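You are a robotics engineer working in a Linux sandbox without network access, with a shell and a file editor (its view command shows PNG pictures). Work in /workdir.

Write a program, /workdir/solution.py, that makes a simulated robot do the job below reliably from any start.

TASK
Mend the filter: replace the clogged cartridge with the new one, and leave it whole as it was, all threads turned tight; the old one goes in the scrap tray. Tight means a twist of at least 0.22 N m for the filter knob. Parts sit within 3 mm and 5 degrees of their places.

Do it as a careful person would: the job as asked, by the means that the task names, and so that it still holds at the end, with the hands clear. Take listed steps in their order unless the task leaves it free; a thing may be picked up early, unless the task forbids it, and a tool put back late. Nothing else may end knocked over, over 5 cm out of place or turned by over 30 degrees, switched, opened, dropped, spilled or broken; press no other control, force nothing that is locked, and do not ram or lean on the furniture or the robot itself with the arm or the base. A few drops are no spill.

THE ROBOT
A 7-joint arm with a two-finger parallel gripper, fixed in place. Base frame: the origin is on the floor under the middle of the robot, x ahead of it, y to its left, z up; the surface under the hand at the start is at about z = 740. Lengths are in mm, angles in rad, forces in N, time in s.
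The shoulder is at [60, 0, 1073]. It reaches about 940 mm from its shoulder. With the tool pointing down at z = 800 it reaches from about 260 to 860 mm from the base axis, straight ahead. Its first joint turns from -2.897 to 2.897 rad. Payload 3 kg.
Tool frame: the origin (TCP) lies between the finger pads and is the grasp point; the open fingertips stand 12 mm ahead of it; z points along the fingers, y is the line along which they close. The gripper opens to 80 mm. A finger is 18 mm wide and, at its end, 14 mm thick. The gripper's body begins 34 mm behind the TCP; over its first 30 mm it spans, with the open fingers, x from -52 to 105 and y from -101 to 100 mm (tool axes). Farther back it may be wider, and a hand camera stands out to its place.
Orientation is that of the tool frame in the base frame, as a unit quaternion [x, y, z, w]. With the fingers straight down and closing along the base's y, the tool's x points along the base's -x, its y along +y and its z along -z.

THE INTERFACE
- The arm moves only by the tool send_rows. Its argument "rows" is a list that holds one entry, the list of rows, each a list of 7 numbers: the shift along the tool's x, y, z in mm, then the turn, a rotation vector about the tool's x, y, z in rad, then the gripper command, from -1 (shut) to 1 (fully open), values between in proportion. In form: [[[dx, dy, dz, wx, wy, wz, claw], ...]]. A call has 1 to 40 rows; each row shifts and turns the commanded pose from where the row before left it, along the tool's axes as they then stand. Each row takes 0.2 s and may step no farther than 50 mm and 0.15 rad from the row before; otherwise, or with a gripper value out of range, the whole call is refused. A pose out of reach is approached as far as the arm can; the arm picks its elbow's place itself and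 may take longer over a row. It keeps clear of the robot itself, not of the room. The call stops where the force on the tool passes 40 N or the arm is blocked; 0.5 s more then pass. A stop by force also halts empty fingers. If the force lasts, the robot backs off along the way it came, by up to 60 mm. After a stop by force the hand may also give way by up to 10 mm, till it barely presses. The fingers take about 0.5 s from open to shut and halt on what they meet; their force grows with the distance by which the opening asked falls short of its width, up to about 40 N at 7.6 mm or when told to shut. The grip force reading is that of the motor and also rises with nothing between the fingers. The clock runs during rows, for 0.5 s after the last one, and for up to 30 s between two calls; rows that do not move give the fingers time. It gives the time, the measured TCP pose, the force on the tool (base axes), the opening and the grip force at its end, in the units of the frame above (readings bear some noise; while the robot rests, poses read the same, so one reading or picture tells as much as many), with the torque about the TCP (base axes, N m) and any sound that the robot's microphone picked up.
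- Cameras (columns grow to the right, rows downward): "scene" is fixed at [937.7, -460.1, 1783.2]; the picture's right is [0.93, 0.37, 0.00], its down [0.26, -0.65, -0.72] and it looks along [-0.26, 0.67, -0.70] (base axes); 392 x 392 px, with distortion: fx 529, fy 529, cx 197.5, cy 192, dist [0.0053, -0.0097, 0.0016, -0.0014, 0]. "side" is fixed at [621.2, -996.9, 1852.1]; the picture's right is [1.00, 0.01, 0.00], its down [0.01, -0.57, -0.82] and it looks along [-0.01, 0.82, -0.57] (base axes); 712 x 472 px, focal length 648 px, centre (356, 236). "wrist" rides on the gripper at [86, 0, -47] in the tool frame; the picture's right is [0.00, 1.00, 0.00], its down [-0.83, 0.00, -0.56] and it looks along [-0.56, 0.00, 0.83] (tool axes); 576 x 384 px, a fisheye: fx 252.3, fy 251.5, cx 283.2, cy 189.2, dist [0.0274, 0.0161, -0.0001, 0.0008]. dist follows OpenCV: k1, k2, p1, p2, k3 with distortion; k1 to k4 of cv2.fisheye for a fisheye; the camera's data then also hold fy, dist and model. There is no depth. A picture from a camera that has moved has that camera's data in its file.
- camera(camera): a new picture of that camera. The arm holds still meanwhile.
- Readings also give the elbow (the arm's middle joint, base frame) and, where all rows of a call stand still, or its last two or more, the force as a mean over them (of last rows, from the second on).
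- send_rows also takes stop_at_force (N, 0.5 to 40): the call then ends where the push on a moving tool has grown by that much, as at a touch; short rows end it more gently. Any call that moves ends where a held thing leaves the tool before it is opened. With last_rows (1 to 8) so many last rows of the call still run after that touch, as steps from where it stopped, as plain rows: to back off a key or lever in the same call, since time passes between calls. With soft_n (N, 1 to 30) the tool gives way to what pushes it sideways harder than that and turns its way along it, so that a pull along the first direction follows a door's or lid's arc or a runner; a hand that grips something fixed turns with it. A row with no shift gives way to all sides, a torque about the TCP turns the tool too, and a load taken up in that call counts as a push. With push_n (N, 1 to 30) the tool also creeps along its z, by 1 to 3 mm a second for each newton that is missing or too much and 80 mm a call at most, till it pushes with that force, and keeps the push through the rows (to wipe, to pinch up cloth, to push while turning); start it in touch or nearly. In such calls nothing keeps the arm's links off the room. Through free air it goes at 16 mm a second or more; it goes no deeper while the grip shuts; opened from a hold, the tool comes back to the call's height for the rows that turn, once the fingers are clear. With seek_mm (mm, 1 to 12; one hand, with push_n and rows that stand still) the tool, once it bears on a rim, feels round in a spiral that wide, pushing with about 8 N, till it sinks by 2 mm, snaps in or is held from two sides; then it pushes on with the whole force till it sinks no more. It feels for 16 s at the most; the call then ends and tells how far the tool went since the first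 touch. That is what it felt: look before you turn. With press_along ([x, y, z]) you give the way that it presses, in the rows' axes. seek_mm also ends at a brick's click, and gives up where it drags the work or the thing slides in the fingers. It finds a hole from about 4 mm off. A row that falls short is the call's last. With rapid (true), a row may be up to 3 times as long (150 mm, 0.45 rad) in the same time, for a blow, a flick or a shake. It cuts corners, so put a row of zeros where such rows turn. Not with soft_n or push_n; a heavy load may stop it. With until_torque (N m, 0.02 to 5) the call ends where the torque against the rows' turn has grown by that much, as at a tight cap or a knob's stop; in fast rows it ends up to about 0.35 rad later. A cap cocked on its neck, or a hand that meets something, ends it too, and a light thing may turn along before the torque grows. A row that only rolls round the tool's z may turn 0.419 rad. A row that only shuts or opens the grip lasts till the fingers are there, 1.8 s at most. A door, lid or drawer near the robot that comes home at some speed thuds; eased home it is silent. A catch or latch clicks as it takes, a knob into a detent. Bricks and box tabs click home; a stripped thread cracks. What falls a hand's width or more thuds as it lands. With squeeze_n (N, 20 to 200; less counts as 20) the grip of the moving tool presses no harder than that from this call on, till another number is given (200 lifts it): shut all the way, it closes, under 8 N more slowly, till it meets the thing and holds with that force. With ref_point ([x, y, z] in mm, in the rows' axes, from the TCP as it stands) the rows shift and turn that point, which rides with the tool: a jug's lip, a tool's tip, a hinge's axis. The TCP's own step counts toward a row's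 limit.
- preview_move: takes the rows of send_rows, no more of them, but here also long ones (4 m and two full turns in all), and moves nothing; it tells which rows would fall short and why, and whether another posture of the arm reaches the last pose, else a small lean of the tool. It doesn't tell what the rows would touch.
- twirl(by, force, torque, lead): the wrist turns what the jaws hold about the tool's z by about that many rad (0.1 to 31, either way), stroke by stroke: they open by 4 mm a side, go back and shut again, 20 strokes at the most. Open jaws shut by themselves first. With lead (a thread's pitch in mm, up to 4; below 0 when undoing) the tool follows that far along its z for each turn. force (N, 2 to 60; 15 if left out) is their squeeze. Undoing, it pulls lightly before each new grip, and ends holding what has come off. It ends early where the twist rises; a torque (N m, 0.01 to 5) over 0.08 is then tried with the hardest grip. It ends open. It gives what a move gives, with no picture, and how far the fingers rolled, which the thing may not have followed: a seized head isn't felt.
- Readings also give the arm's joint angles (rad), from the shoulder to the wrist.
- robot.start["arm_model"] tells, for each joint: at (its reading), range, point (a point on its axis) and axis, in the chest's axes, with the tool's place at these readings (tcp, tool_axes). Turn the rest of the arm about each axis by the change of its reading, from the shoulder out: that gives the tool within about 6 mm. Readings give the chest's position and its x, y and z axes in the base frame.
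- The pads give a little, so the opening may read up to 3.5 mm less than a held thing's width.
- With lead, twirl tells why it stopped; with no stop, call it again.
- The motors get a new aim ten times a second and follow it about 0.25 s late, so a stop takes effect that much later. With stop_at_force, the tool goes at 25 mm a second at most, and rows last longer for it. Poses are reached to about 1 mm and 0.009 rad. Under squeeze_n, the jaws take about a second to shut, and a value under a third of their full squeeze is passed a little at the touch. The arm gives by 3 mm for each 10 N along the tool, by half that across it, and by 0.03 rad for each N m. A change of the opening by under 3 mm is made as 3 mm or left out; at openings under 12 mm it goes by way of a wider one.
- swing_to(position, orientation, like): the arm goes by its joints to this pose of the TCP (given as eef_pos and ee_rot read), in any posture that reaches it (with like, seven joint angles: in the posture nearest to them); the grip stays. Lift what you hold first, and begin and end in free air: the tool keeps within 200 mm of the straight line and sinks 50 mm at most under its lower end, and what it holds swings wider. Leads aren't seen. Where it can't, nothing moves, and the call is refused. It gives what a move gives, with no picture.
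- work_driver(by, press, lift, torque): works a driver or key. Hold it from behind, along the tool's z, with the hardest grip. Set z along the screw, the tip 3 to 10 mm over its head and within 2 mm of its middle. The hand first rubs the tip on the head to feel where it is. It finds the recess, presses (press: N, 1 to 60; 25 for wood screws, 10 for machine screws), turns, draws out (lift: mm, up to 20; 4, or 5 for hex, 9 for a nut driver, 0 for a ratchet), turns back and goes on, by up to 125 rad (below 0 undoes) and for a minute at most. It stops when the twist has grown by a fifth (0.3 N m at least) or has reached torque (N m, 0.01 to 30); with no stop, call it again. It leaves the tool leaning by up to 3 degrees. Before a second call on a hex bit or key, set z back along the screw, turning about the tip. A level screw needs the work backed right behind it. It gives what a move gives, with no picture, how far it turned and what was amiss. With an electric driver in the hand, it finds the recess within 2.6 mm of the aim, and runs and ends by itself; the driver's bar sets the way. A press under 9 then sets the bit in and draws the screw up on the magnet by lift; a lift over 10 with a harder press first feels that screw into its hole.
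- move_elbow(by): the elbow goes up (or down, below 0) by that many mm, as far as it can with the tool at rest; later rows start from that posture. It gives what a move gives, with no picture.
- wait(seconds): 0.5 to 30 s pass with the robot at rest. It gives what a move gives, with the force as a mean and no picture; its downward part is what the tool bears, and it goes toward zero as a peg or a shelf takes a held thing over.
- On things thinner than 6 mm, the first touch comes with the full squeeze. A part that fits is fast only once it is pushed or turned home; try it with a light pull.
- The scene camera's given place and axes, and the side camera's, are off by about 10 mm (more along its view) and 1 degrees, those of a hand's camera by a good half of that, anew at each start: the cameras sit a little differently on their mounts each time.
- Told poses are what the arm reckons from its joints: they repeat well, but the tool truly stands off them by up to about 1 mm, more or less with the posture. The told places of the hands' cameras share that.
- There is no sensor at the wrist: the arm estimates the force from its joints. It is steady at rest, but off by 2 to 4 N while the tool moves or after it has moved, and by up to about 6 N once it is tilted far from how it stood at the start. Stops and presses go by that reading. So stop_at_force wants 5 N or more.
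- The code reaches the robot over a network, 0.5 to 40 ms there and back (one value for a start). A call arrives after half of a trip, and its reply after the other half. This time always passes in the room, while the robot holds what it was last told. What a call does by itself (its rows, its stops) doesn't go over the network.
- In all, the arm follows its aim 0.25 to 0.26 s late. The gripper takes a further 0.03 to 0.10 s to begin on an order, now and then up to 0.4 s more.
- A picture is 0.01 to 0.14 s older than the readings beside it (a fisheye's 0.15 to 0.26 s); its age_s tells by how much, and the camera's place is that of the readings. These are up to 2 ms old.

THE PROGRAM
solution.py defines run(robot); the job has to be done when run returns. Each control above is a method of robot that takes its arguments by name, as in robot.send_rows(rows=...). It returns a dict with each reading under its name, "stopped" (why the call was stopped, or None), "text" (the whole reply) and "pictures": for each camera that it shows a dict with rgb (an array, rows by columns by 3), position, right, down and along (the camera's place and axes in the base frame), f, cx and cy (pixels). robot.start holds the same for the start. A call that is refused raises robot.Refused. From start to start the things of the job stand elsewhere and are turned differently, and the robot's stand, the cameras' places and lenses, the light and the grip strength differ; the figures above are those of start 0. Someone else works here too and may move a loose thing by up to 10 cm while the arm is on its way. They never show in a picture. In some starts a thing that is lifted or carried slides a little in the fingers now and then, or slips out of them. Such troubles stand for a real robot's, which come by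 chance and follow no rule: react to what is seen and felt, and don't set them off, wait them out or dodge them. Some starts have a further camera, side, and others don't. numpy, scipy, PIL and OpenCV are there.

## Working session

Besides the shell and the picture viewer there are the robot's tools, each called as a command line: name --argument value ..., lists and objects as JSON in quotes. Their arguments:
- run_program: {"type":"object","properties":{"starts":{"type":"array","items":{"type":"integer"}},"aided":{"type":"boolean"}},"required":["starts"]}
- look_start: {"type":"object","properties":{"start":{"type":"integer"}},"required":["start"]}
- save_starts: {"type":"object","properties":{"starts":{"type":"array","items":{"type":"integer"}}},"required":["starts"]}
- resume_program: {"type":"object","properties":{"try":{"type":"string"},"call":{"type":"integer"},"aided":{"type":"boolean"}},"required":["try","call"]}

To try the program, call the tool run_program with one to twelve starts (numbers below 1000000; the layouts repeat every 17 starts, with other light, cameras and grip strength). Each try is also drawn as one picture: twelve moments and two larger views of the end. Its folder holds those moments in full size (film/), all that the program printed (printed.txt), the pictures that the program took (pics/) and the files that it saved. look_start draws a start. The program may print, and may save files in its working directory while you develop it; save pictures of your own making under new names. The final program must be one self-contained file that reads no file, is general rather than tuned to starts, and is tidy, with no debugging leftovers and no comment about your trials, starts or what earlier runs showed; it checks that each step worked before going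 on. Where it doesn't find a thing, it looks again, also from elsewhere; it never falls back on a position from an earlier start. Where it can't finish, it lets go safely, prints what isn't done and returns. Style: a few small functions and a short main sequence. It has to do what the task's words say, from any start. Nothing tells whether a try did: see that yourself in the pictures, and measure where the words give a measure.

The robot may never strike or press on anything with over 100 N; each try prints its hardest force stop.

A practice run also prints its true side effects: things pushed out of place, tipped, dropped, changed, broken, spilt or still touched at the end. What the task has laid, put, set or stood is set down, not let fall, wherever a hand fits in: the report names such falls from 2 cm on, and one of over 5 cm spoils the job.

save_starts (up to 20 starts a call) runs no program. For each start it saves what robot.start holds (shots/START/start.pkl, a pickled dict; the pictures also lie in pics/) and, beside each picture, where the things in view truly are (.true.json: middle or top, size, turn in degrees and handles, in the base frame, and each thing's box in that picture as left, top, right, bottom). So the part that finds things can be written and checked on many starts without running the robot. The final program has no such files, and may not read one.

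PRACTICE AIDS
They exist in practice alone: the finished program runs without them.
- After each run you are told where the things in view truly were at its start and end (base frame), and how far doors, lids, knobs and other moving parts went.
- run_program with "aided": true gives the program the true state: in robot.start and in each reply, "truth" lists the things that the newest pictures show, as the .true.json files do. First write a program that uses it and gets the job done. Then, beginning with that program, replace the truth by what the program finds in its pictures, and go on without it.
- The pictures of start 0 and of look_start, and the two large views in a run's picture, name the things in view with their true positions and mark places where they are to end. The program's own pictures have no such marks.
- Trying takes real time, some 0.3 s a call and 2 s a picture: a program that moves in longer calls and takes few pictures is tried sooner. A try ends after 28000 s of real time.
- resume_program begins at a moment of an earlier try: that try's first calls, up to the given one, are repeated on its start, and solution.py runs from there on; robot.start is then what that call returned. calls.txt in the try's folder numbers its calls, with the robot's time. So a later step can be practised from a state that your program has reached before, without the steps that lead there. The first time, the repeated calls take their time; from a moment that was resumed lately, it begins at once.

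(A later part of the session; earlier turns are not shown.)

```bash
cd /workdir; cut -c1-230 runs/011_start0/log.txt | sed -n 1,210p
```

```text
>> survey .
  #1 send 2r [0. 0. 0.] c1.00  t0.9 [241.3, 452.1, 1089.6] F [0.5, 0.2, 0.0] Tz 0.0 gap 80.1  mean force: [0.46, 0.11, 0.01]
  #2 camera scene
     TRUE N[816.0, 221.0, 789.0] y-83.0 t0 H[704.0, 301.0, 818.0] y-45.0 t0 K[704.0, 301.0, 883.0] y-45.0 t0 O[704.0, 301.0, 813.0] y-45.0 t0 T[509.0, 391.0, 752.0] y-55.0 t0
  #3 camera side
     TRUE N[816.0, 221.0, 789.0] y-83.0 t0 H[704.0, 301.0, 818.0] y-45.0 t0 K[704.0, 301.0, 883.0] y-45.0 t0 O[704.0, 301.0, 813.0] y-45.0 t0 T[509.0, 391.0, 752.0] y-55.0 t0
  #4 send 14r [-249.6 -277.4  -40.4] c1.00  t4.5 [544.6, 228.9, 1129.8] F [1.0, 0.2, -2.5] Tz 0.12 gap 80.1  
  #5 send 2r [ 0.1  0.4 -0.2] c1.00  t5.4 [544.3, 230.3, 1129.9] F [0.4, -0.4, -3.7] Tz 0.11 gap 80.1  
  #6 camera wrist
     TRUE N[816.0, 221.0, 789.0] y-83.0 t0 H[704.0, 301.0, 818.0] y-45.0 t0 K[704.0, 301.0, 883.0] y-45.0 t0 O[704.0, 301.0, 813.0] y-45.0 t0 T[509.0, 391.0, 752.0] y-55.0 t0
  #7 send 8r [-167.7   -0.2  122. ] c1.00  t7.7 [695.6, 302.0, 1007.3] F [0.1, 0.1, -1.1] Tz 0.09 gap 80.1  
  #8 send 2r [-0.4 -0.2  7.3] c1.00  t8.6 [695.7, 301.9, 1000.7] F [-0.4, -1.0, -1.3] Tz 0.2 gap 80.1  
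  #9 camera wrist
     TRUE N[816.0, 221.0, 789.0] y-83.0 t0 H[704.0, 301.0, 818.0] y-45.0 t0 K[704.0, 301.0, 883.0] y-45.0 t0 O[704.0, 301.0, 813.0] y-45.0 t0 T[509.0, 391.0, 752.0] y-55.0 t0
  #10 send 4r [-0.3 -0.1 80.7] c1.00  t10.0 [696.7, 301.3, 920.4] F [1.7, -0.1, 0.1] Tz 0.21 gap 80.1  
  #11 camera wrist
     TRUE N[816.0, 221.0, 789.0] y-83.0 t0 H[704.0, 301.0, 818.0] y-45.0 t0 K[704.0, 301.0, 883.0] y-45.0 t0 O[704.0, 301.0, 813.0] y-45.0 t0 T[509.0, 391.0, 752.0] y-55.0 t0
  #12 send 4r [60.3  0.9 -9.6] c1.00  t11.3 [641.4, 276.3, 929.5] F [1.6, -0.9, 0.2] Tz 0.24 gap 80.1  
  #13 camera wrist
     TRUE N[816.0, 221.0, 789.0] y-83.0 t0 H[704.0, 301.0, 818.0] y-45.0 t0 K[704.0, 301.0, 883.0] y-45.0 t0 O[704.0, 301.0, 813.0] y-45.0 t0 T[509.0, 391.0, 752.0] y-55.0 t0
  #14 send 4r [-40.4  59.8 -10.4] c1.00  t12.8 [652.7, 347.8, 940.1] F [-0.9, -0.6, -3.5] Tz 0.05 gap 80.1  
  #15 camera wrist
     TRUE N[816.0, 221.0, 789.0] y-83.0 t0 H[704.0, 301.0, 818.0] y-45.0 t0 K[704.0, 301.0, 883.0] y-45.0 t0 O[704.0, 301.0, 813.0] y-45.0 t0 T[509.0, 391.0, 752.0] y-55.0 t0
  #16 send 5r [   0.4 -119.9    0.3] c1.00  t14.3 [703.4, 239.3, 939.3] F [0.5, -1.6, -0.1] Tz 0.23 gap 80.1  
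  #17 camera wrist
     TRUE N[816.0, 221.0, 789.0] y-83.0 t0 H[704.0, 301.0, 818.0] y-45.0 t0 K[704.0, 301.0, 883.0] y-45.0 t0 O[704.0, 301.0, 813.0] y-45.0 t0 T[509.0, 391.0, 752.0] y-55.0 t0
  #18 send 14r [18.4 55.2 -0.7] c1.00  t17.8 [696.7, 301.9, 941.2] F [-1.0, -0.3, -1.5] Tz 0.22 gap 80.1  
  #19 camera wrist
     TRUE N[816.0, 221.0, 789.0] y-83.0 t0 H[704.0, 301.0, 818.0] y-45.0 t0 K[704.0, 301.0, 883.0] y-45.0 t0 O[704.0, 301.0, 813.0] y-45.0 t0 T[509.0, 391.0, 752.0] y-55.0 t0
  #20 send 29r [0.4 0.3 1.2] c1.00  t24.1 [696.0, 302.0, 941.1] F [2.8, 1.1, -0.5] Tz 0.09 gap 80.1  
  #21 camera wrist
     TRUE N[816.0, 221.0, 789.0] y-83.0 t0 H[704.0, 301.0, 818.0] y-45.0 t0 K[704.0, 301.0, 883.0] y-45.0 t0 O[704.0, 301.0, 813.0] y-45.0 t0 T[509.0, 391.0, 752.0] y-55.0 t0
  #22 send 15r [ 0.  -0.   1.1] c1.00  t27.7 [696.1, 302.1, 939.6] F [-0.8, -0.4, -0.5] Tz 0.08 gap 80.1  
  #23 camera wrist
     TRUE N[816.0, 221.0, 789.0] y-83.0 t0 H[704.0, 301.0, 818.0] y-45.0 t0 K[704.0, 301.0, 883.0] y-45.0 t0 O[704.0, 301.0, 813.0] y-45.0 t0 T[509.0, 391.0, 752.0] y-55.0 t0
   = calibrate . . -> ([-3.34  2.68  8.8   0.   -0.01  0.01],[703.21 298.66 872.  ],0.9477806788511749) 
   = spout_heading . [703.21 298.66 872.  ] -> [ 0.98 -0.17  0.  ] 
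  #24 send 4r [ -0.1  -0.1 -68.4] c1.00  t29.2 [696.6, 301.5, 1007.8] F [-0.1, 0.0, -0.9] Tz 0.04 gap 80.1  
  #25 send 30r [  -0.6  106.3 -122.1] c1.00  t35.8 [548.8, 227.3, 1129.4] F [0.2, -0.7, 0.4] Tz 0.08 gap 80.1  
  #26 send 2r [-0.1 -0.3 -0.6] c1.00  t36.7 [549.1, 227.0, 1129.6] F [2.4, -0.7, -2.2] Tz 0.09 gap 80.1  
  #27 camera wrist
     TRUE N[816.0, 221.0, 789.0] y-83.0 t0 H[704.0, 301.0, 818.0] y-45.0 t0 K[704.0, 301.0, 883.0] y-45.0 t0 O[704.0, 301.0, 813.0] y-45.0 t0 T[509.0, 391.0, 752.0] y-55.0 t0
   = spot_tray . [703.21 298.66 872.  ] 520 -> [508.23 389.52 762.  ] 
   = measure . NEW_CAP [703.21 298.66 838.  ] 380 -> [812.3  217.61 838.  ] 
>> take_knob_off .
  #28 send 2r [0. 0. 0.] c0.48  t37.9 [549.0, 227.0, 1129.6] F [2.3, -0.7, -2.4] Tz 0.08 gap 59.0  mean force: [2.34, -0.65, -2.24]
  #29 send 8r [-170.3   -0.2  121.2] c0.48  t40.1 [702.9, 298.1, 1008.5] F [1.3, -0.3, -2.5] Tz 0.08 gap 59.0  
  #30 send 2r [-0.5  0.4  0.5] c0.48  t41.0 [703.4, 298.2, 1007.6] F [1.2, -1.9, -2.7] Tz 0.17 gap 59.0  
  #31 camera wrist
     TRUE N[816.0, 221.0, 789.0] y-83.0 t0 H[704.0, 301.0, 818.0] y-45.0 t0 K[704.0, 301.0, 883.0] y-45.0 t0 O[704.0, 301.0, 813.0] y-45.0 t0 T[509.0, 391.0, 752.0] y-55.0 t0
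   = measure . KNOBBED_LID [703.21 298.66 872.  ] 130 -> [703.25 298.8  872.  ] 
   = plan . knob [703.25 298.8  888.  ] [0. 0. 0.] . -> Pose([703.2 298.8 888. ] yaw-az 0 tilt 0) 
  #32 send 5r [-0.1  0.6 63.6] c0.48  t42.6 [703.5, 299.0, 944.4] F [-0.8, -0.1, -1.8] Tz 0.04 gap 59.0  
  #33 camera wrist
     TRUE N[816.0, 221.0, 789.0] y-83.0 t0 H[704.0, 301.0, 818.0] y-45.0 t0 K[704.0, 301.0, 883.0] y-45.0 t0 O[704.0, 301.0, 813.0] y-45.0 t0 T[509.0, 391.0, 752.0] y-55.0 t0
   = measure . KNOBBED_LID [703.25 298.8  872.  ] 130 -> [703.29 299.04 872.  ] 
  #34 send 2r [ 0.2  0.1 22.4] c0.48  t43.6 [703.1, 298.7, 922.1] F [0.4, -1.7, -1.3] Tz 0.13 gap 59.0  
  #35 send 2r [-0.3  0.2  0.1] c0.48  t44.5 [703.1, 298.6, 922.2] F [0.7, -1.8, -1.4] Tz 0.15 gap 59.0  
  #36 send 12r [-0.3  0.3 34.2] c0.48 {'stop_at_force': 7} t47.5 [703.1, 298.9, 887.2] F [0.3, -1.2, -1.3] Tz 0.21 gap 59.0  
  #37 twir {'force': 30, 'by': -25, 'lead': -1.0} t108.9 [703.2, 300.1, 889.1] F [-0.2, 1.4, -1.2] Tz 0.23 gap 54.8  mean force: [-0.12, 1.36, -1.25] | fingers rolled: -13.107 | strokes: 6
  #38 twir {'force': 30, 'by': -25, 'lead': -1.0} t172.2 [702.6, 297.9, 890.6] F [-0.9, -0.3, -0.9] Tz 0.23 gap 55.0  mean force: [-0.92, -0.32, -0.86] | fingers rolled: -12.566 | strokes: 5
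  #39 twir {'force': 30, 'by': -25, 'lead': -1.0} t232.4 [702.8, 298.9, 898.0] F [1.1, -1.6, -0.2] Tz 0.09 gap 36.1 STOP it has come off its thread and is still held fingers rolled: -12.566 | strokes: 5
>> grasp . knob
  #40 send 2r [0. 0. 0.] c-1.00 {'squeeze_n': 35} t233.3 [702.7, 298.9, 897.9] F [1.2, -1.7, -0.5] Tz 0.1 gap 36.1  mean force: [1.17, -1.62, -0.37]
  #41 send 9r [   0.8    0.1 -110.1] c-1.00  t235.6 [702.9, 298.6, 1007.9] F [0.4, -1.6, -0.8] Tz -0.01 gap 36.1  
>> park .
   = free_spot . knob -> [699.21 110.66 740.  ] 
   = plan . knob [699.21 110.66 762.  ] [ 0.1  0.  -6.1] . -> Pose([699.3 110.7 755.9] yaw-az 0 tilt -0) 
  #42 send 38r [69.  53.   0.4] c-1.00  t243.7 [698.5, 110.8, 1008.2] F [-0.5, 0.0, -0.6] Tz 0.18 gap 36.1  
  #43 send 2r [-0.7 -0.3  0.2] c-1.00  t244.6 [699.8, 110.4, 1008.1] F [-1.1, 0.4, 0.5] Tz 0.22 gap 36.1  
  #44 camera wrist
     TRUE N[816.0, 221.0, 789.0] y-83.0 t0 H[703.0, 299.0, 818.0] y-46.0 t0 K[700.0, 111.0, 1005.0] y118.0 t0 O[703.0, 299.0, 813.0] y-46.0 t0 T[509.0, 391.0, 752.0] y-55.0 t0
   = check_hold . . -> None offset [ 0.1  0.  -6.1] tilt -0.4
>> stand . [699.21 110.66 740.  ]
  #45 send 12r [ -0.9   0.4 217.2] c-1.00  t247.6 [699.4, 110.2, 790.8] F [-0.9, -0.2, -1.6] Tz 0.21 gap 36.1  
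  #46 send 15r [-0.2  0.5 42.9] c-1.00 {'stop_at_force': 7} t251.1 [699.2, 109.9, 754.5] F [0.1, -0.9, -0.5] Tz 0.09 gap 36.1 STOP stopped in row 15: the force on the tool changed by as much as was asked; the commanded pose now li
  #47 send 2r [0. 0. 0.] c0.48  t252.2 [699.3, 109.8, 754.5] F [-0.2, -1.3, -0.6] Tz 0.12 gap 59.2  mean force: [-0.18, -1.29, -0.55]
  #48 send 4r [  0.3   0.  -45. ] c0.48  t253.6 [698.8, 110.4, 799.6] F [0.1, -1.3, -2.7] Tz -0.03 gap 59.2  
>> take_housing_off .
  #49 send 2r [0. 0. 0.] c1.00  t254.7 [698.8, 110.3, 799.6] F [0.1, -1.3, -2.6] Tz -0.03 gap 80.1  mean force: [0.17, -1.34, -2.54]
  #50 send 8r [   1.2    0.  -208.4] c1.00  t256.8 [698.7, 110.0, 1008.1] F [1.2, -0.6, -2.4] Tz 0.05 gap 80.1  
  #51 send 8r [-56.5 179.9  -0.1] c1.00  t258.9 [702.7, 299.6, 1007.7] F [0.8, -0.5, -1.7] Tz 0.29 gap 80.1  
  #52 send 2r [-0.3 -0.8 -0.3] c1.00  t259.8 [703.7, 298.6, 1008.4] F [0.7, 0.9, -2.5] Tz 0.19 gap 80.1  
  #53 camera wrist
     TRUE N[816.0, 221.0, 789.0] y-83.0 t0 H[703.0, 299.0, 818.0] y-46.0 t0 K[700.0, 110.0, 751.0] y118.0 t0 O[703.0, 299.0, 813.0] y-46.0 t0 T[509.0, 391.0, 752.0] y-55.0 t0
   = measure . LID [703.29 299.04 872.  ] 130 -> [702.2  296.87 872.  ] 
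   = plan . housing [702.2  296.87 866.  ] [0. 0. 0.] [..] -> Pose([702.2 296.9 866. ] yaw-az 0 tilt 0) 
  #54 send 6r [ 2.4 -1.  86.4] c1.00  t261.7 [702.3, 297.0, 921.9] F [0.5, -1.0, -2.9] Tz 0.26 gap 80.1  
  #55 camera wrist
     TRUE N[816.0, 221.0, 789.0] y-83.0 t0 H[703.0, 299.0, 818.0] y-46.0 t0 K[700.0, 110.0, 751.0] y118.0 t0 O[703.0, 299.0, 813.0] y-46.0 t0 T[509.0, 391.0, 752.0] y-55.0 t0
   = measure . LID [702.2  296.87 872.  ] 130 -> [703.21 297.42 872.  ] 
  #56 send 2r [-1.   0.  21.9] c1.00  t262.8 [702.7, 297.0, 899.9] F [-0.2, -0.4, -1.3] Tz 0.11 gap 80.1  
  #57 send 2r [-0.6  0.2 -0.1] c1.00  t263.7 [703.7, 297.4, 899.6] F [-0.1, -0.9, -2.3] Tz 0.17 gap 80.1  
  #58 send 2r [ 0.4  0.2 -0.4] c1.00  t264.6 [703.2, 298.3, 900.7] F [-0.9, -0.9, -4.5] Tz 0.12 gap 80.1  
  #59 send 12r [ 0.4 -0.8 34.7] c1.00 {'stop_at_force': 7} t267.5 [703.3, 296.7, 865.5] F [1.3, 0.3, -1.8] Tz 0.2 gap 80.1  
>> grasp . housing
  #60 send 2r [0. 0. 0.] c-1.00 {'squeeze_n': 35} t269.0 [702.9, 297.6, 865.7] F [0.5, 2.4, -1.7] Tz 0.12 gap 56.3  mean force: [0.77, 1.41, -1.62]
  #61 send 11r [   0.3    0.  -142.3] c-1.00  t270.7 [703.6, 296.8, 963.6] F [0.7, 0.7, -1.2] Tz 0.01 gap 33.2 STOP stopped in row 7: the held thing left the tool; the commanded pose is now the measured one 
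PRINT take housing off: the housing slipped out of the fingers
>> free_hand .
  #62 send 2r [0. 0. 0.] c0.50  t271.8 [703.6, 296.7, 963.9] F [0.1, -0.6, -0.6] Tz 0.04 gap 60.3  mean force: [0.19, -0.37, -0.77]
  #63 send 3r [ -0.1  -0.  -44.1] c0.50  t272.9 [703.4, 296.6, 1007.3] F [-0.4, 1.1, -3.6] Tz -0.12 gap 60.3  
>> take_housing_off .
  #64 send 2r [0. 0. 0.] c1.00  t274.1 [703.4, 296.6, 1007.3] F [-0.2, 1.2, -3.4] Tz -0.13 gap 80.1  mean force: [-0.31, 1.1, -3.45]
  #65 send 2r [-0.4  0.1 -0.7] c1.00  t275.0 [704.4, 297.0, 1008.4] F [-1.4, -0.1, -2.1] Tz -0.1 gap 80.1  
  #66 camera wrist
     TRUE N[816.0, 221.0, 789.0] y-83.0 t0 H[703.0, 300.0, 818.0] y-47.0 t0 K[700.0, 110.0, 751.0] y118.0 t0 O[703.0, 299.0, 813.0] y-46.0 t0 T[509.0, 391.0, 752.0] y-55.0 t0
   = measure . LID [703.75 296.89 872.  ] 200 -> [702.04 297.53 872.  ] 
   = plan . housing [702.04 297.53 866.  ] [0. 0. 0.] [..] -> Pose([702.  297.5 866. ] yaw-az 0 tilt 0) 
  #67 send 6r [ 2.   1.5 86.4] c1.00  t276.9 [701.6, 297.4, 921.6] F [-0.9, -0.4, -0.8] Tz 0.23 gap 80.1  
  #68 camera wrist
     TRUE N[816.0, 221.0, 789.0] y-83.0 t0 H[703.0, 300.0, 818.0] y-47.0 t0 K[700.0, 110.0, 751.0] y118.0 t0 O[703.0, 299.0, 813.0] y-46.0 t0 T[509.0, 391.0, 752.0] y-55.0 t0
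   = measure . LID [702.04 297.53 872.  ] 200 -> [703.29 298.46 872.  ] 
  #69 send 2r [-1.9  0.3 21.6] c1.00  t278.0 [703.1, 298.7, 900.2] F [0.4, -1.5, -1.0] Tz 0.13 gap 80.1  
  #70 send 2r [-0.1 -0.3  0.2] c1.00  t278.9 [703.6, 298.9, 900.0] F [-0.8, -0.2, -0.3] Tz 0.2 gap 80.1  
  #71 send 2r [ 0.5 -0.3 -0. ] c1.00  t279.8 [702.6, 298.6, 900.1] F [-1.2, -0.2, -0.4] Tz 0.18 gap 80.1  
  #72 send 12r [-0.5 -0.4 34.1] c1.00 {'stop_at_force': 7} t282.7 [703.1, 298.1, 865.8] F [-0.8, -0.3, -1.0] Tz 0.21 gap 80.1  
>> grasp . housing
  #73 send 2r [0. 0. 0.] c-1.00 {'squeeze_n': 35} t284.4 [703.1, 298.2, 865.8] F [-0.9, -0.1, -1.3] Tz 0.21 gap 56.1  mean force: [-0.82, -0.11, -1.1]
  #74 send 11r [   0.7   -0.  -142.2] c-1.00  t287.1 [702.2, 297.8, 1008.9] F [-1.0, 0.2, -1.6] Tz -0.22 gap 56.1  
>> park .
   = free_spot . housing -> [567.21 162.66 740.  ] 
   = plan . housing [567.21 162.66 848.  ] [-0.25  0.   -6.2 ] . -> Pose([566.9 162.6 841.8] yaw-az 0 tilt -0) 
  #75 send 8r [175.9 -74.8   1.8] c-1.00  t289.2 [566.9, 163.3, 1007.6] F [0.2, 0.8, -2.2] Tz 0.03 gap 56.1  
  #76 send 2r [ 0.2 -0.7 -0.4] c-1.00  t290.1 [567.5, 162.3, 1007.7] F [-0.7, 0.7, -1.7] Tz 0.04 gap 56.1  
  #77 camera wrist
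     TRUE N[816.0, 221.0, 789.0] y-83.0 t0 H[568.0, 163.0, 960.0] y-55.0 t1 K[700.0, 110.0, 751.0] y118.0 t0 O[703.0, 299.0, 813.0] y-46.0 t0 T[509.0, 391.0, 752.0] y-55.0 t0
   = check_hold . . -> None offset [ 0.5  -0.   -7.07] tilt 0.3
>> stand . [567.21 162.66 740.  ]
  #78 send 8r [ -0.6   0.3 131.8] c-1.00  t292.3 [567.6, 163.0, 876.6] F [0.7, 0.4, -2.8] Tz 0.16 gap 56.1  
  #79 send 15r [ 0.3 -0.2 43.7] c-1.00 {'stop_at_force': 7} t295.8 [568.8, 164.2, 841.8] F [-0.5, -1.6, -0.4] Tz 0.14 gap 56.1 STOP stopped in row 15: the force on the tool changed by as much as was asked; the commanded pose now l
  #80 send 2r [0. 0. 0.] c1.00  t296.9 [568.1, 163.6, 841.8] F [-1.0, -0.1, -0.8] Tz 0.01 gap 80.1  mean force: [-0.97, -0.48, -0.73]
  #81 send 4r [ -0.4   0.1 -45. ] c1.00  t298.2 [567.9, 163.6, 887.0] F [1.5, -0.8, -0.7] Tz 0.01 gap 80.1  
>> scrap_old_cartridge .
  #82 send 2r [0. 0. 0.] c0.65  t299.3 [567.9, 163.6, 886.9] F [1.5, -0.7, -0.6] Tz 0.0 gap 66.0  mean force: [1.48, -0.77, -0.74]
  #83 send 6r [  -1.2   -0.1 -121.1] c0.65  t301.0 [568.0, 163.4, 1008.2] F [-1.2, 0.1, -1.3] Tz -0.03 gap 66.0  
  #84 send 8r [-173.6   77.7    1.1] c0.65  t303.1 [702.8, 297.3, 1006.5] F [-0.6, -1.3, -1.3] Tz 0.07 gap 66.0  
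  #85 send 2r [-0.4 -0.1 -1.5] c0.65  t304.0 [703.5, 297.8, 1008.9] F [1.3, -1.2, -0.6] Tz 0.06 gap 66.0  
  #86 camera wrist
     TRUE N[816.0, 221.0, 789.0] y-83.0 t0 H[569.0, 166.0, 794.0] y-56.0 t0 K[700.0, 110.0, 751.0] y118.0 t0 O[703.0, 299.0, 813.0] y-46.0 t0 T[509.0, 391.0, 752.0] y-55.0 t0
   = measure . OLD_CAP [703.21 297.42 862.  ] 200 -> [702.2  297.06 862.  ] 
   = plan . clogged cartridge [702.2  297.06 859.  ] [0. 0. 0.] [..] -> Pose([702.2 297.1 859. ] yaw-az 0 tilt 0) 
  #87 send 6r [ 1.7 -0.1 96.9] c0.65  t305.9 [702.3, 296.9, 912.0] F [1.4, -0.6, -2.2] Tz 0.11 gap 66.0  
  #88 camera wrist
     TRUE N[816.0, 221.0, 789.0] y-83.0 t0 H[569.0, 166.0, 794.0] y-56.0 t0 K[700.0, 110.0, 751.0] y118.0 t0 O[703.0, 299.0, 813.0] y-46.0 t0 T[509.0, 391.0, 752.0] y-55.0 t0
   = measure . OLD_CAP [702.2  297.06 862.  ] 200 -> [703.17 298.01 862.  ] 
  #89 send 2r [-1.2  0.6 22. ] c0.65  t307.0 [702.8, 298.2, 890.2] F [1.2, 0.2, 0.0] Tz 0.0 gap 66.0  
  #90 send 2r [-0.3 -0.3  0.2] c0.65  t307.9 [703.2, 298.2, 890.0] F [0.7, -0.7, -1.0] Tz -0.05 gap 66.0  
  #91 send 11r [ 0.2 -0.2 31. ] c0.65 {'stop_at_force': 7} t310.6 [703.7, 297.9, 858.6] F [0.9, -1.8, -0.2] Tz 0.24 gap 66.0  
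>> grasp . clogged cartridge
  #92 send 2r [0. 0. 0.] c-1.00 {'squeeze_n': 35} t312.3 [703.7, 298.1, 858.7] F [0.3, -1.5, -1.6] Tz 0.15 gap 41.6  mean force: [0.77, -1.41, -1.33]
  #93 send 11r [  -0.4    0.  -149.3] c-1.00  t315.1 [703.1, 298.4, 1008.3] F [-0.4, -0.8, -2.5] Tz -0.02 gap 41.6  
   = plan . clogged cartridge [508.23 389.52 842.  ] [ 0.51  0.   -3.3 ] . -> Pose([508.6 389.9 838.7] yaw-az 0 tilt 0) 
  #94 send 9r [116.4 179.8   0.2] c-1.00  t317.4 [508.3, 390.4, 1007.9] F [0.4, 0.6, -1.5] Tz 0.09 gap 41.6  
  #95 send 2r [ 0.1 -0.6 -0.1] c-1.00  t318.3 [508.9, 389.9, 1008.0] F [0.9, 0.4, -2.0] Tz 0.11 gap 41.6  
  #96 camera wrist
     TRUE N[816.0, 221.0, 789.0] y-83.0 t0 H[569.0, 166.0, 794.0] y-56.0 t0 K[700.0, 110.0, 751.0] y118.0 t0 O[509.0, 390.0, 957.0] y-31.0 t0 T[509.0, 391.0, 752.0] y-55.0 t0
   = check_hold . . -> None offset [ 0.53 -0.    0.68] tilt 0.6
   = spot_tray . [508.23 389.52 762.  ] 300 -> [509.9  390.53 762.  ] 
>> stand . [509.9  390.53 744.  ]
  #97 send 8r [ -1.   -0.1 130.3] c-1.00  t320.5 [510.3, 390.7, 877.7] F [0.0, -1.2, -2.3] Tz 0.0 gap 41.6  
  #98 send 15r [ 0.4  0.1 43. ] c-1.00 {'stop_at_force': 7} t323.8 [510.9, 391.7, 843.7] F [-0.7, -0.2, -1.1] Tz 0.07 gap 41.6 STOP stopped in row 14: the force on the tool changed by as much as was asked; the commanded pose now l
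  #99 send 2r [0. 0. 0.] c0.65  t324.9 [510.9, 391.7, 843.7] F [-0.9, -0.4, -1.5] Tz 0.08 gap 66.4  mean force: [-0.76, -0.38, -1.51]
  #100 send 4r [ -0.5   0.1 -45. ] c0.65  t326.2 [510.3, 391.7, 888.4] F [0.8, -2.3, -1.8] Tz -0.04 gap 66.4  
>> fit_new_cartridge .
  #101 send 2r [0. 0. 0.] c0.65  t327.1 [510.4, 391.7, 888.2] F [1.0, -2.3, -1.7] Tz -0.04 gap 66.4  mean force: [0.9, -2.33, -1.83]
  #102 send 5r [  -1.3   -0.2 -119.8] c0.65  t328.6 [510.5, 390.6, 1008.4] F [-0.1, -0.6, -0.6] Tz 0.01 gap 66.4  
  #103 send 13r [-167.8 -295.2    1.3] c0.65  t331.8 [804.6, 215.8, 1008.7] F [0.4, 0.2, -1.6] Tz 0.18 gap 66.4  
  #104 send 2r [ 0.2 -0.4  0.7] c0.65  t332.7 [804.5, 216.2, 1008.1] F [0.1, -1.0, -1.4] Tz 0.21 gap 66.4  
  #105 camera wrist
     TRUE N[816.0, 221.0, 789.0] y-83.0 t0 H[569.0, 166.0, 794.0] y-56.0 t0 K[700.0, 110.0, 751.0] y118.0 t0 O[511.0, 392.0, 793.0] y-31.0 t0 T[509.0, 391.0, 752.0] y-55.0 t0
   = measure . NEW_CAP [812.3  217.61 838.  ] 200 -> [815.1  219.28 838.  ] 
   = plan . new cartridge [815.1  219.28 835.  ] [0. 0. 0.] [..] -> Pose([815.1 219.3 835. ] yaw-az 50 tilt 5) 
  #106 send 9r [-9.9 -4.   0.4] c0.65  t335.1 [814.6, 218.5, 1008.5] F [-0.7, -0.9, 1.3] Tz 0.13 gap 66.4  
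  #107 send 8r [  9.9  -0.  120.1] c0.65  t337.2 [814.8, 219.7, 887.4] F [0.9, -0.5, -1.0] Tz 0.05 gap 66.4  
  #108 camera wrist
     TRUE N[816.0, 221.0, 789.0] y-83.0 t0 H[569.0, 166.0, 794.0] y-56.0 t0 K[700.0, 110.0, 751.0] y118.0 t0 O[511.0, 392.0, 793.0] y-31.0 t0 T[509.0, 391.0, 752.0] y-55.0 t0
   = measure . NEW_CAP [815.1  219.28 838.  ] 200 -> [815.36 219.65 838.  ] 
  #109 send 2r [ 1.8 -0.6 21.3] c0.65  t338.4 [815.3, 220.4, 865.9] F [0.3, 1.2, -0.3] Tz 0.19 gap 66.4  
  #110 send 2r [ 0.6 -0.4 -0.2] c0.65  t339.3 [815.6, 219.6, 866.0] F [-0.2, 1.1, -0.1] Tz 0.13 gap 66.4  
  #111 send 11r [ 2.7  0.2 30.9] c0.65 {'stop_at_force': 7} t342.0 [815.5, 219.8, 835.5] F [1.7, -1.9, 0.4] Tz 0.2 gap 66.4  
>> grasp . new cartridge
  #112 send 2r [0. 0. 0.] c-1.00 {'squeeze_n': 35} t343.7 [815.5, 219.8, 835.5] F [1.8, -1.9, 0.4] Tz 0.2 gap 42.2  mean force: [1.69, -1.91, 0.39]
  #113 send 13r [ -14.7   -0.  -171.9] c-1.00  t345.5 [815.3, 219.4, 904.7] F [-1.5, -0.2, -0.5] Tz 0.28 gap 4.4 STOP stopped in row 5: the held thing left the tool; the commanded pose is now the measured one 
PRINT fit new cartridge: the new cartridge slipped out of the fingers
>> free_hand .
  #114 send 2r [0. 0. 0.] c0.50  t347.0 [815.4, 219.2, 904.7] F [-1.8, 1.0, 0.3] Tz 0.24 gap 59.8  mean force: [-1.71, 0.94, 0.26]
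  #115 send 5r [  -9.1   -0.  -102.9] c0.50  t348.5 [815.2, 219.1, 1007.8] F [-1.1, 0.0, 0.1] Tz -0.06 gap 59.8  
>> fit_new_cartridge .
  #116 send 2r [0. 0. 0.] c0.65  t349.6 [815.2, 219.1, 1007.8] F [-1.1, 0.0, 0.3] Tz -0.05 gap 65.8  mean force: [-1.12, -0.04, 0.15]
  #117 send 9r [ 9.6  5.3 -0.6] c0.65  t351.9 [804.4, 216.4, 1007.9] F [-1.2, 0.3, -1.5] Tz 0.21 gap 65.8  
  #118 send 2r [ 0.2 -0.3 -0.1] c0.65  t352.9 [804.7, 215.6, 1008.3] F [-0.7, 1.6, -0.2] Tz 0.12 gap 65.8  
  #119 camera wrist
     TRUE N[816.0, 221.0, 789.0] y-79.0 t0 H[569.0, 166.0, 794.0] y-56.0 t0 K[700.0, 110.0, 751.0] y118.0 t0 O[511.0, 392.0, 793.0] y-31.0 t0 T[509.0, 391.0, 752.0] y-55.0 t0
   = measure . NEW_CAP [815.22 219.22 838.  ] 200 -> [815.11 218.92 838.  ] 
   = plan . new cartridge [815.11 218.92 835.  ] [0. 0. 0.] [..] -> Pose([815.1 218.9 835. ] yaw-az 50 tilt 5) 
  #120 send 9r [-9.9 -3.7  0.7] c0.65  t355.3 [814.6, 219.4, 1007.9] F [-0.7, 0.2, 0.7] Tz 0.2 gap 65.8  
  #121 send 7r [ 11.1  -0.6 119.4] c0.65  t357.2 [814.9, 218.4, 887.9] F [0.4, -0.4, 0.8] Tz 0.09 gap 65.8  
  #122 camera wrist
     TRUE N[816.0, 221.0, 789.0] y-79.0 t0 H[569.0, 166.0, 794.0] y-56.0 t0 K[700.0, 110.0, 751.0] y118.0 t0 O[511.0, 392.0, 793.0] y-31.0 t0 T[509.0, 391.0, 752.0] y-55.0 t0
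   = measure . NEW_CAP [815.11 218.92 838.  ] 200 -> [816.18 220.7  838.  ] 
  #123 send 2r [-0.7 -0.2 22. ] c0.65  t358.4 [815.9, 221.1, 865.8] F [-0.6, -0.4, -1.9] Tz 0.06 gap 65.8  
  #124 send 2r [ 0.2 -0.4 -0.2] c0.65  t359.3 [816.2, 220.2, 866.4] F [-0.6, -0.3, -1.3] Tz 0.0 gap 65.8  
  #125 send 2r [-0.4  0.2  0.4] c0.65  t360.2 [816.8, 221.7, 865.7] F [-0.9, -0.4, -1.2] Tz 0.04 gap 65.8  
  #126 send 11r [ 3.7  0.2 30.5] c0.65 {'stop_at_force': 7} t362.9 [816.5, 220.7, 835.1] F [-1.2, -1.3, 1.0] Tz 0.23 gap 65.8  
>> grasp . new cartridge
  #127 send 2r [0. 0. 0.] c-1.00 {'squeeze_n': 35} t364.6 [816.4, 220.8, 834.9] F [-1.3, -1.7, 0.7] Tz 0.25 gap 41.6  mean force: [-1.26, -1.72, 0.76]
  #128 send 13r [ -16.2    0.  -172.3] c-1.00  t367.7 [816.6, 221.6, 1008.3] F [0.9, 0.0, -3.2] Tz -0.02 gap 41.6  
>> put_on_rod .
   = plan . new cartridge [703.21 297.42 862.  ] [-0.11  0.   -3.1 ] . -> Pose([703.4 297.5 858.9] yaw-az 0 tilt 5) 
```

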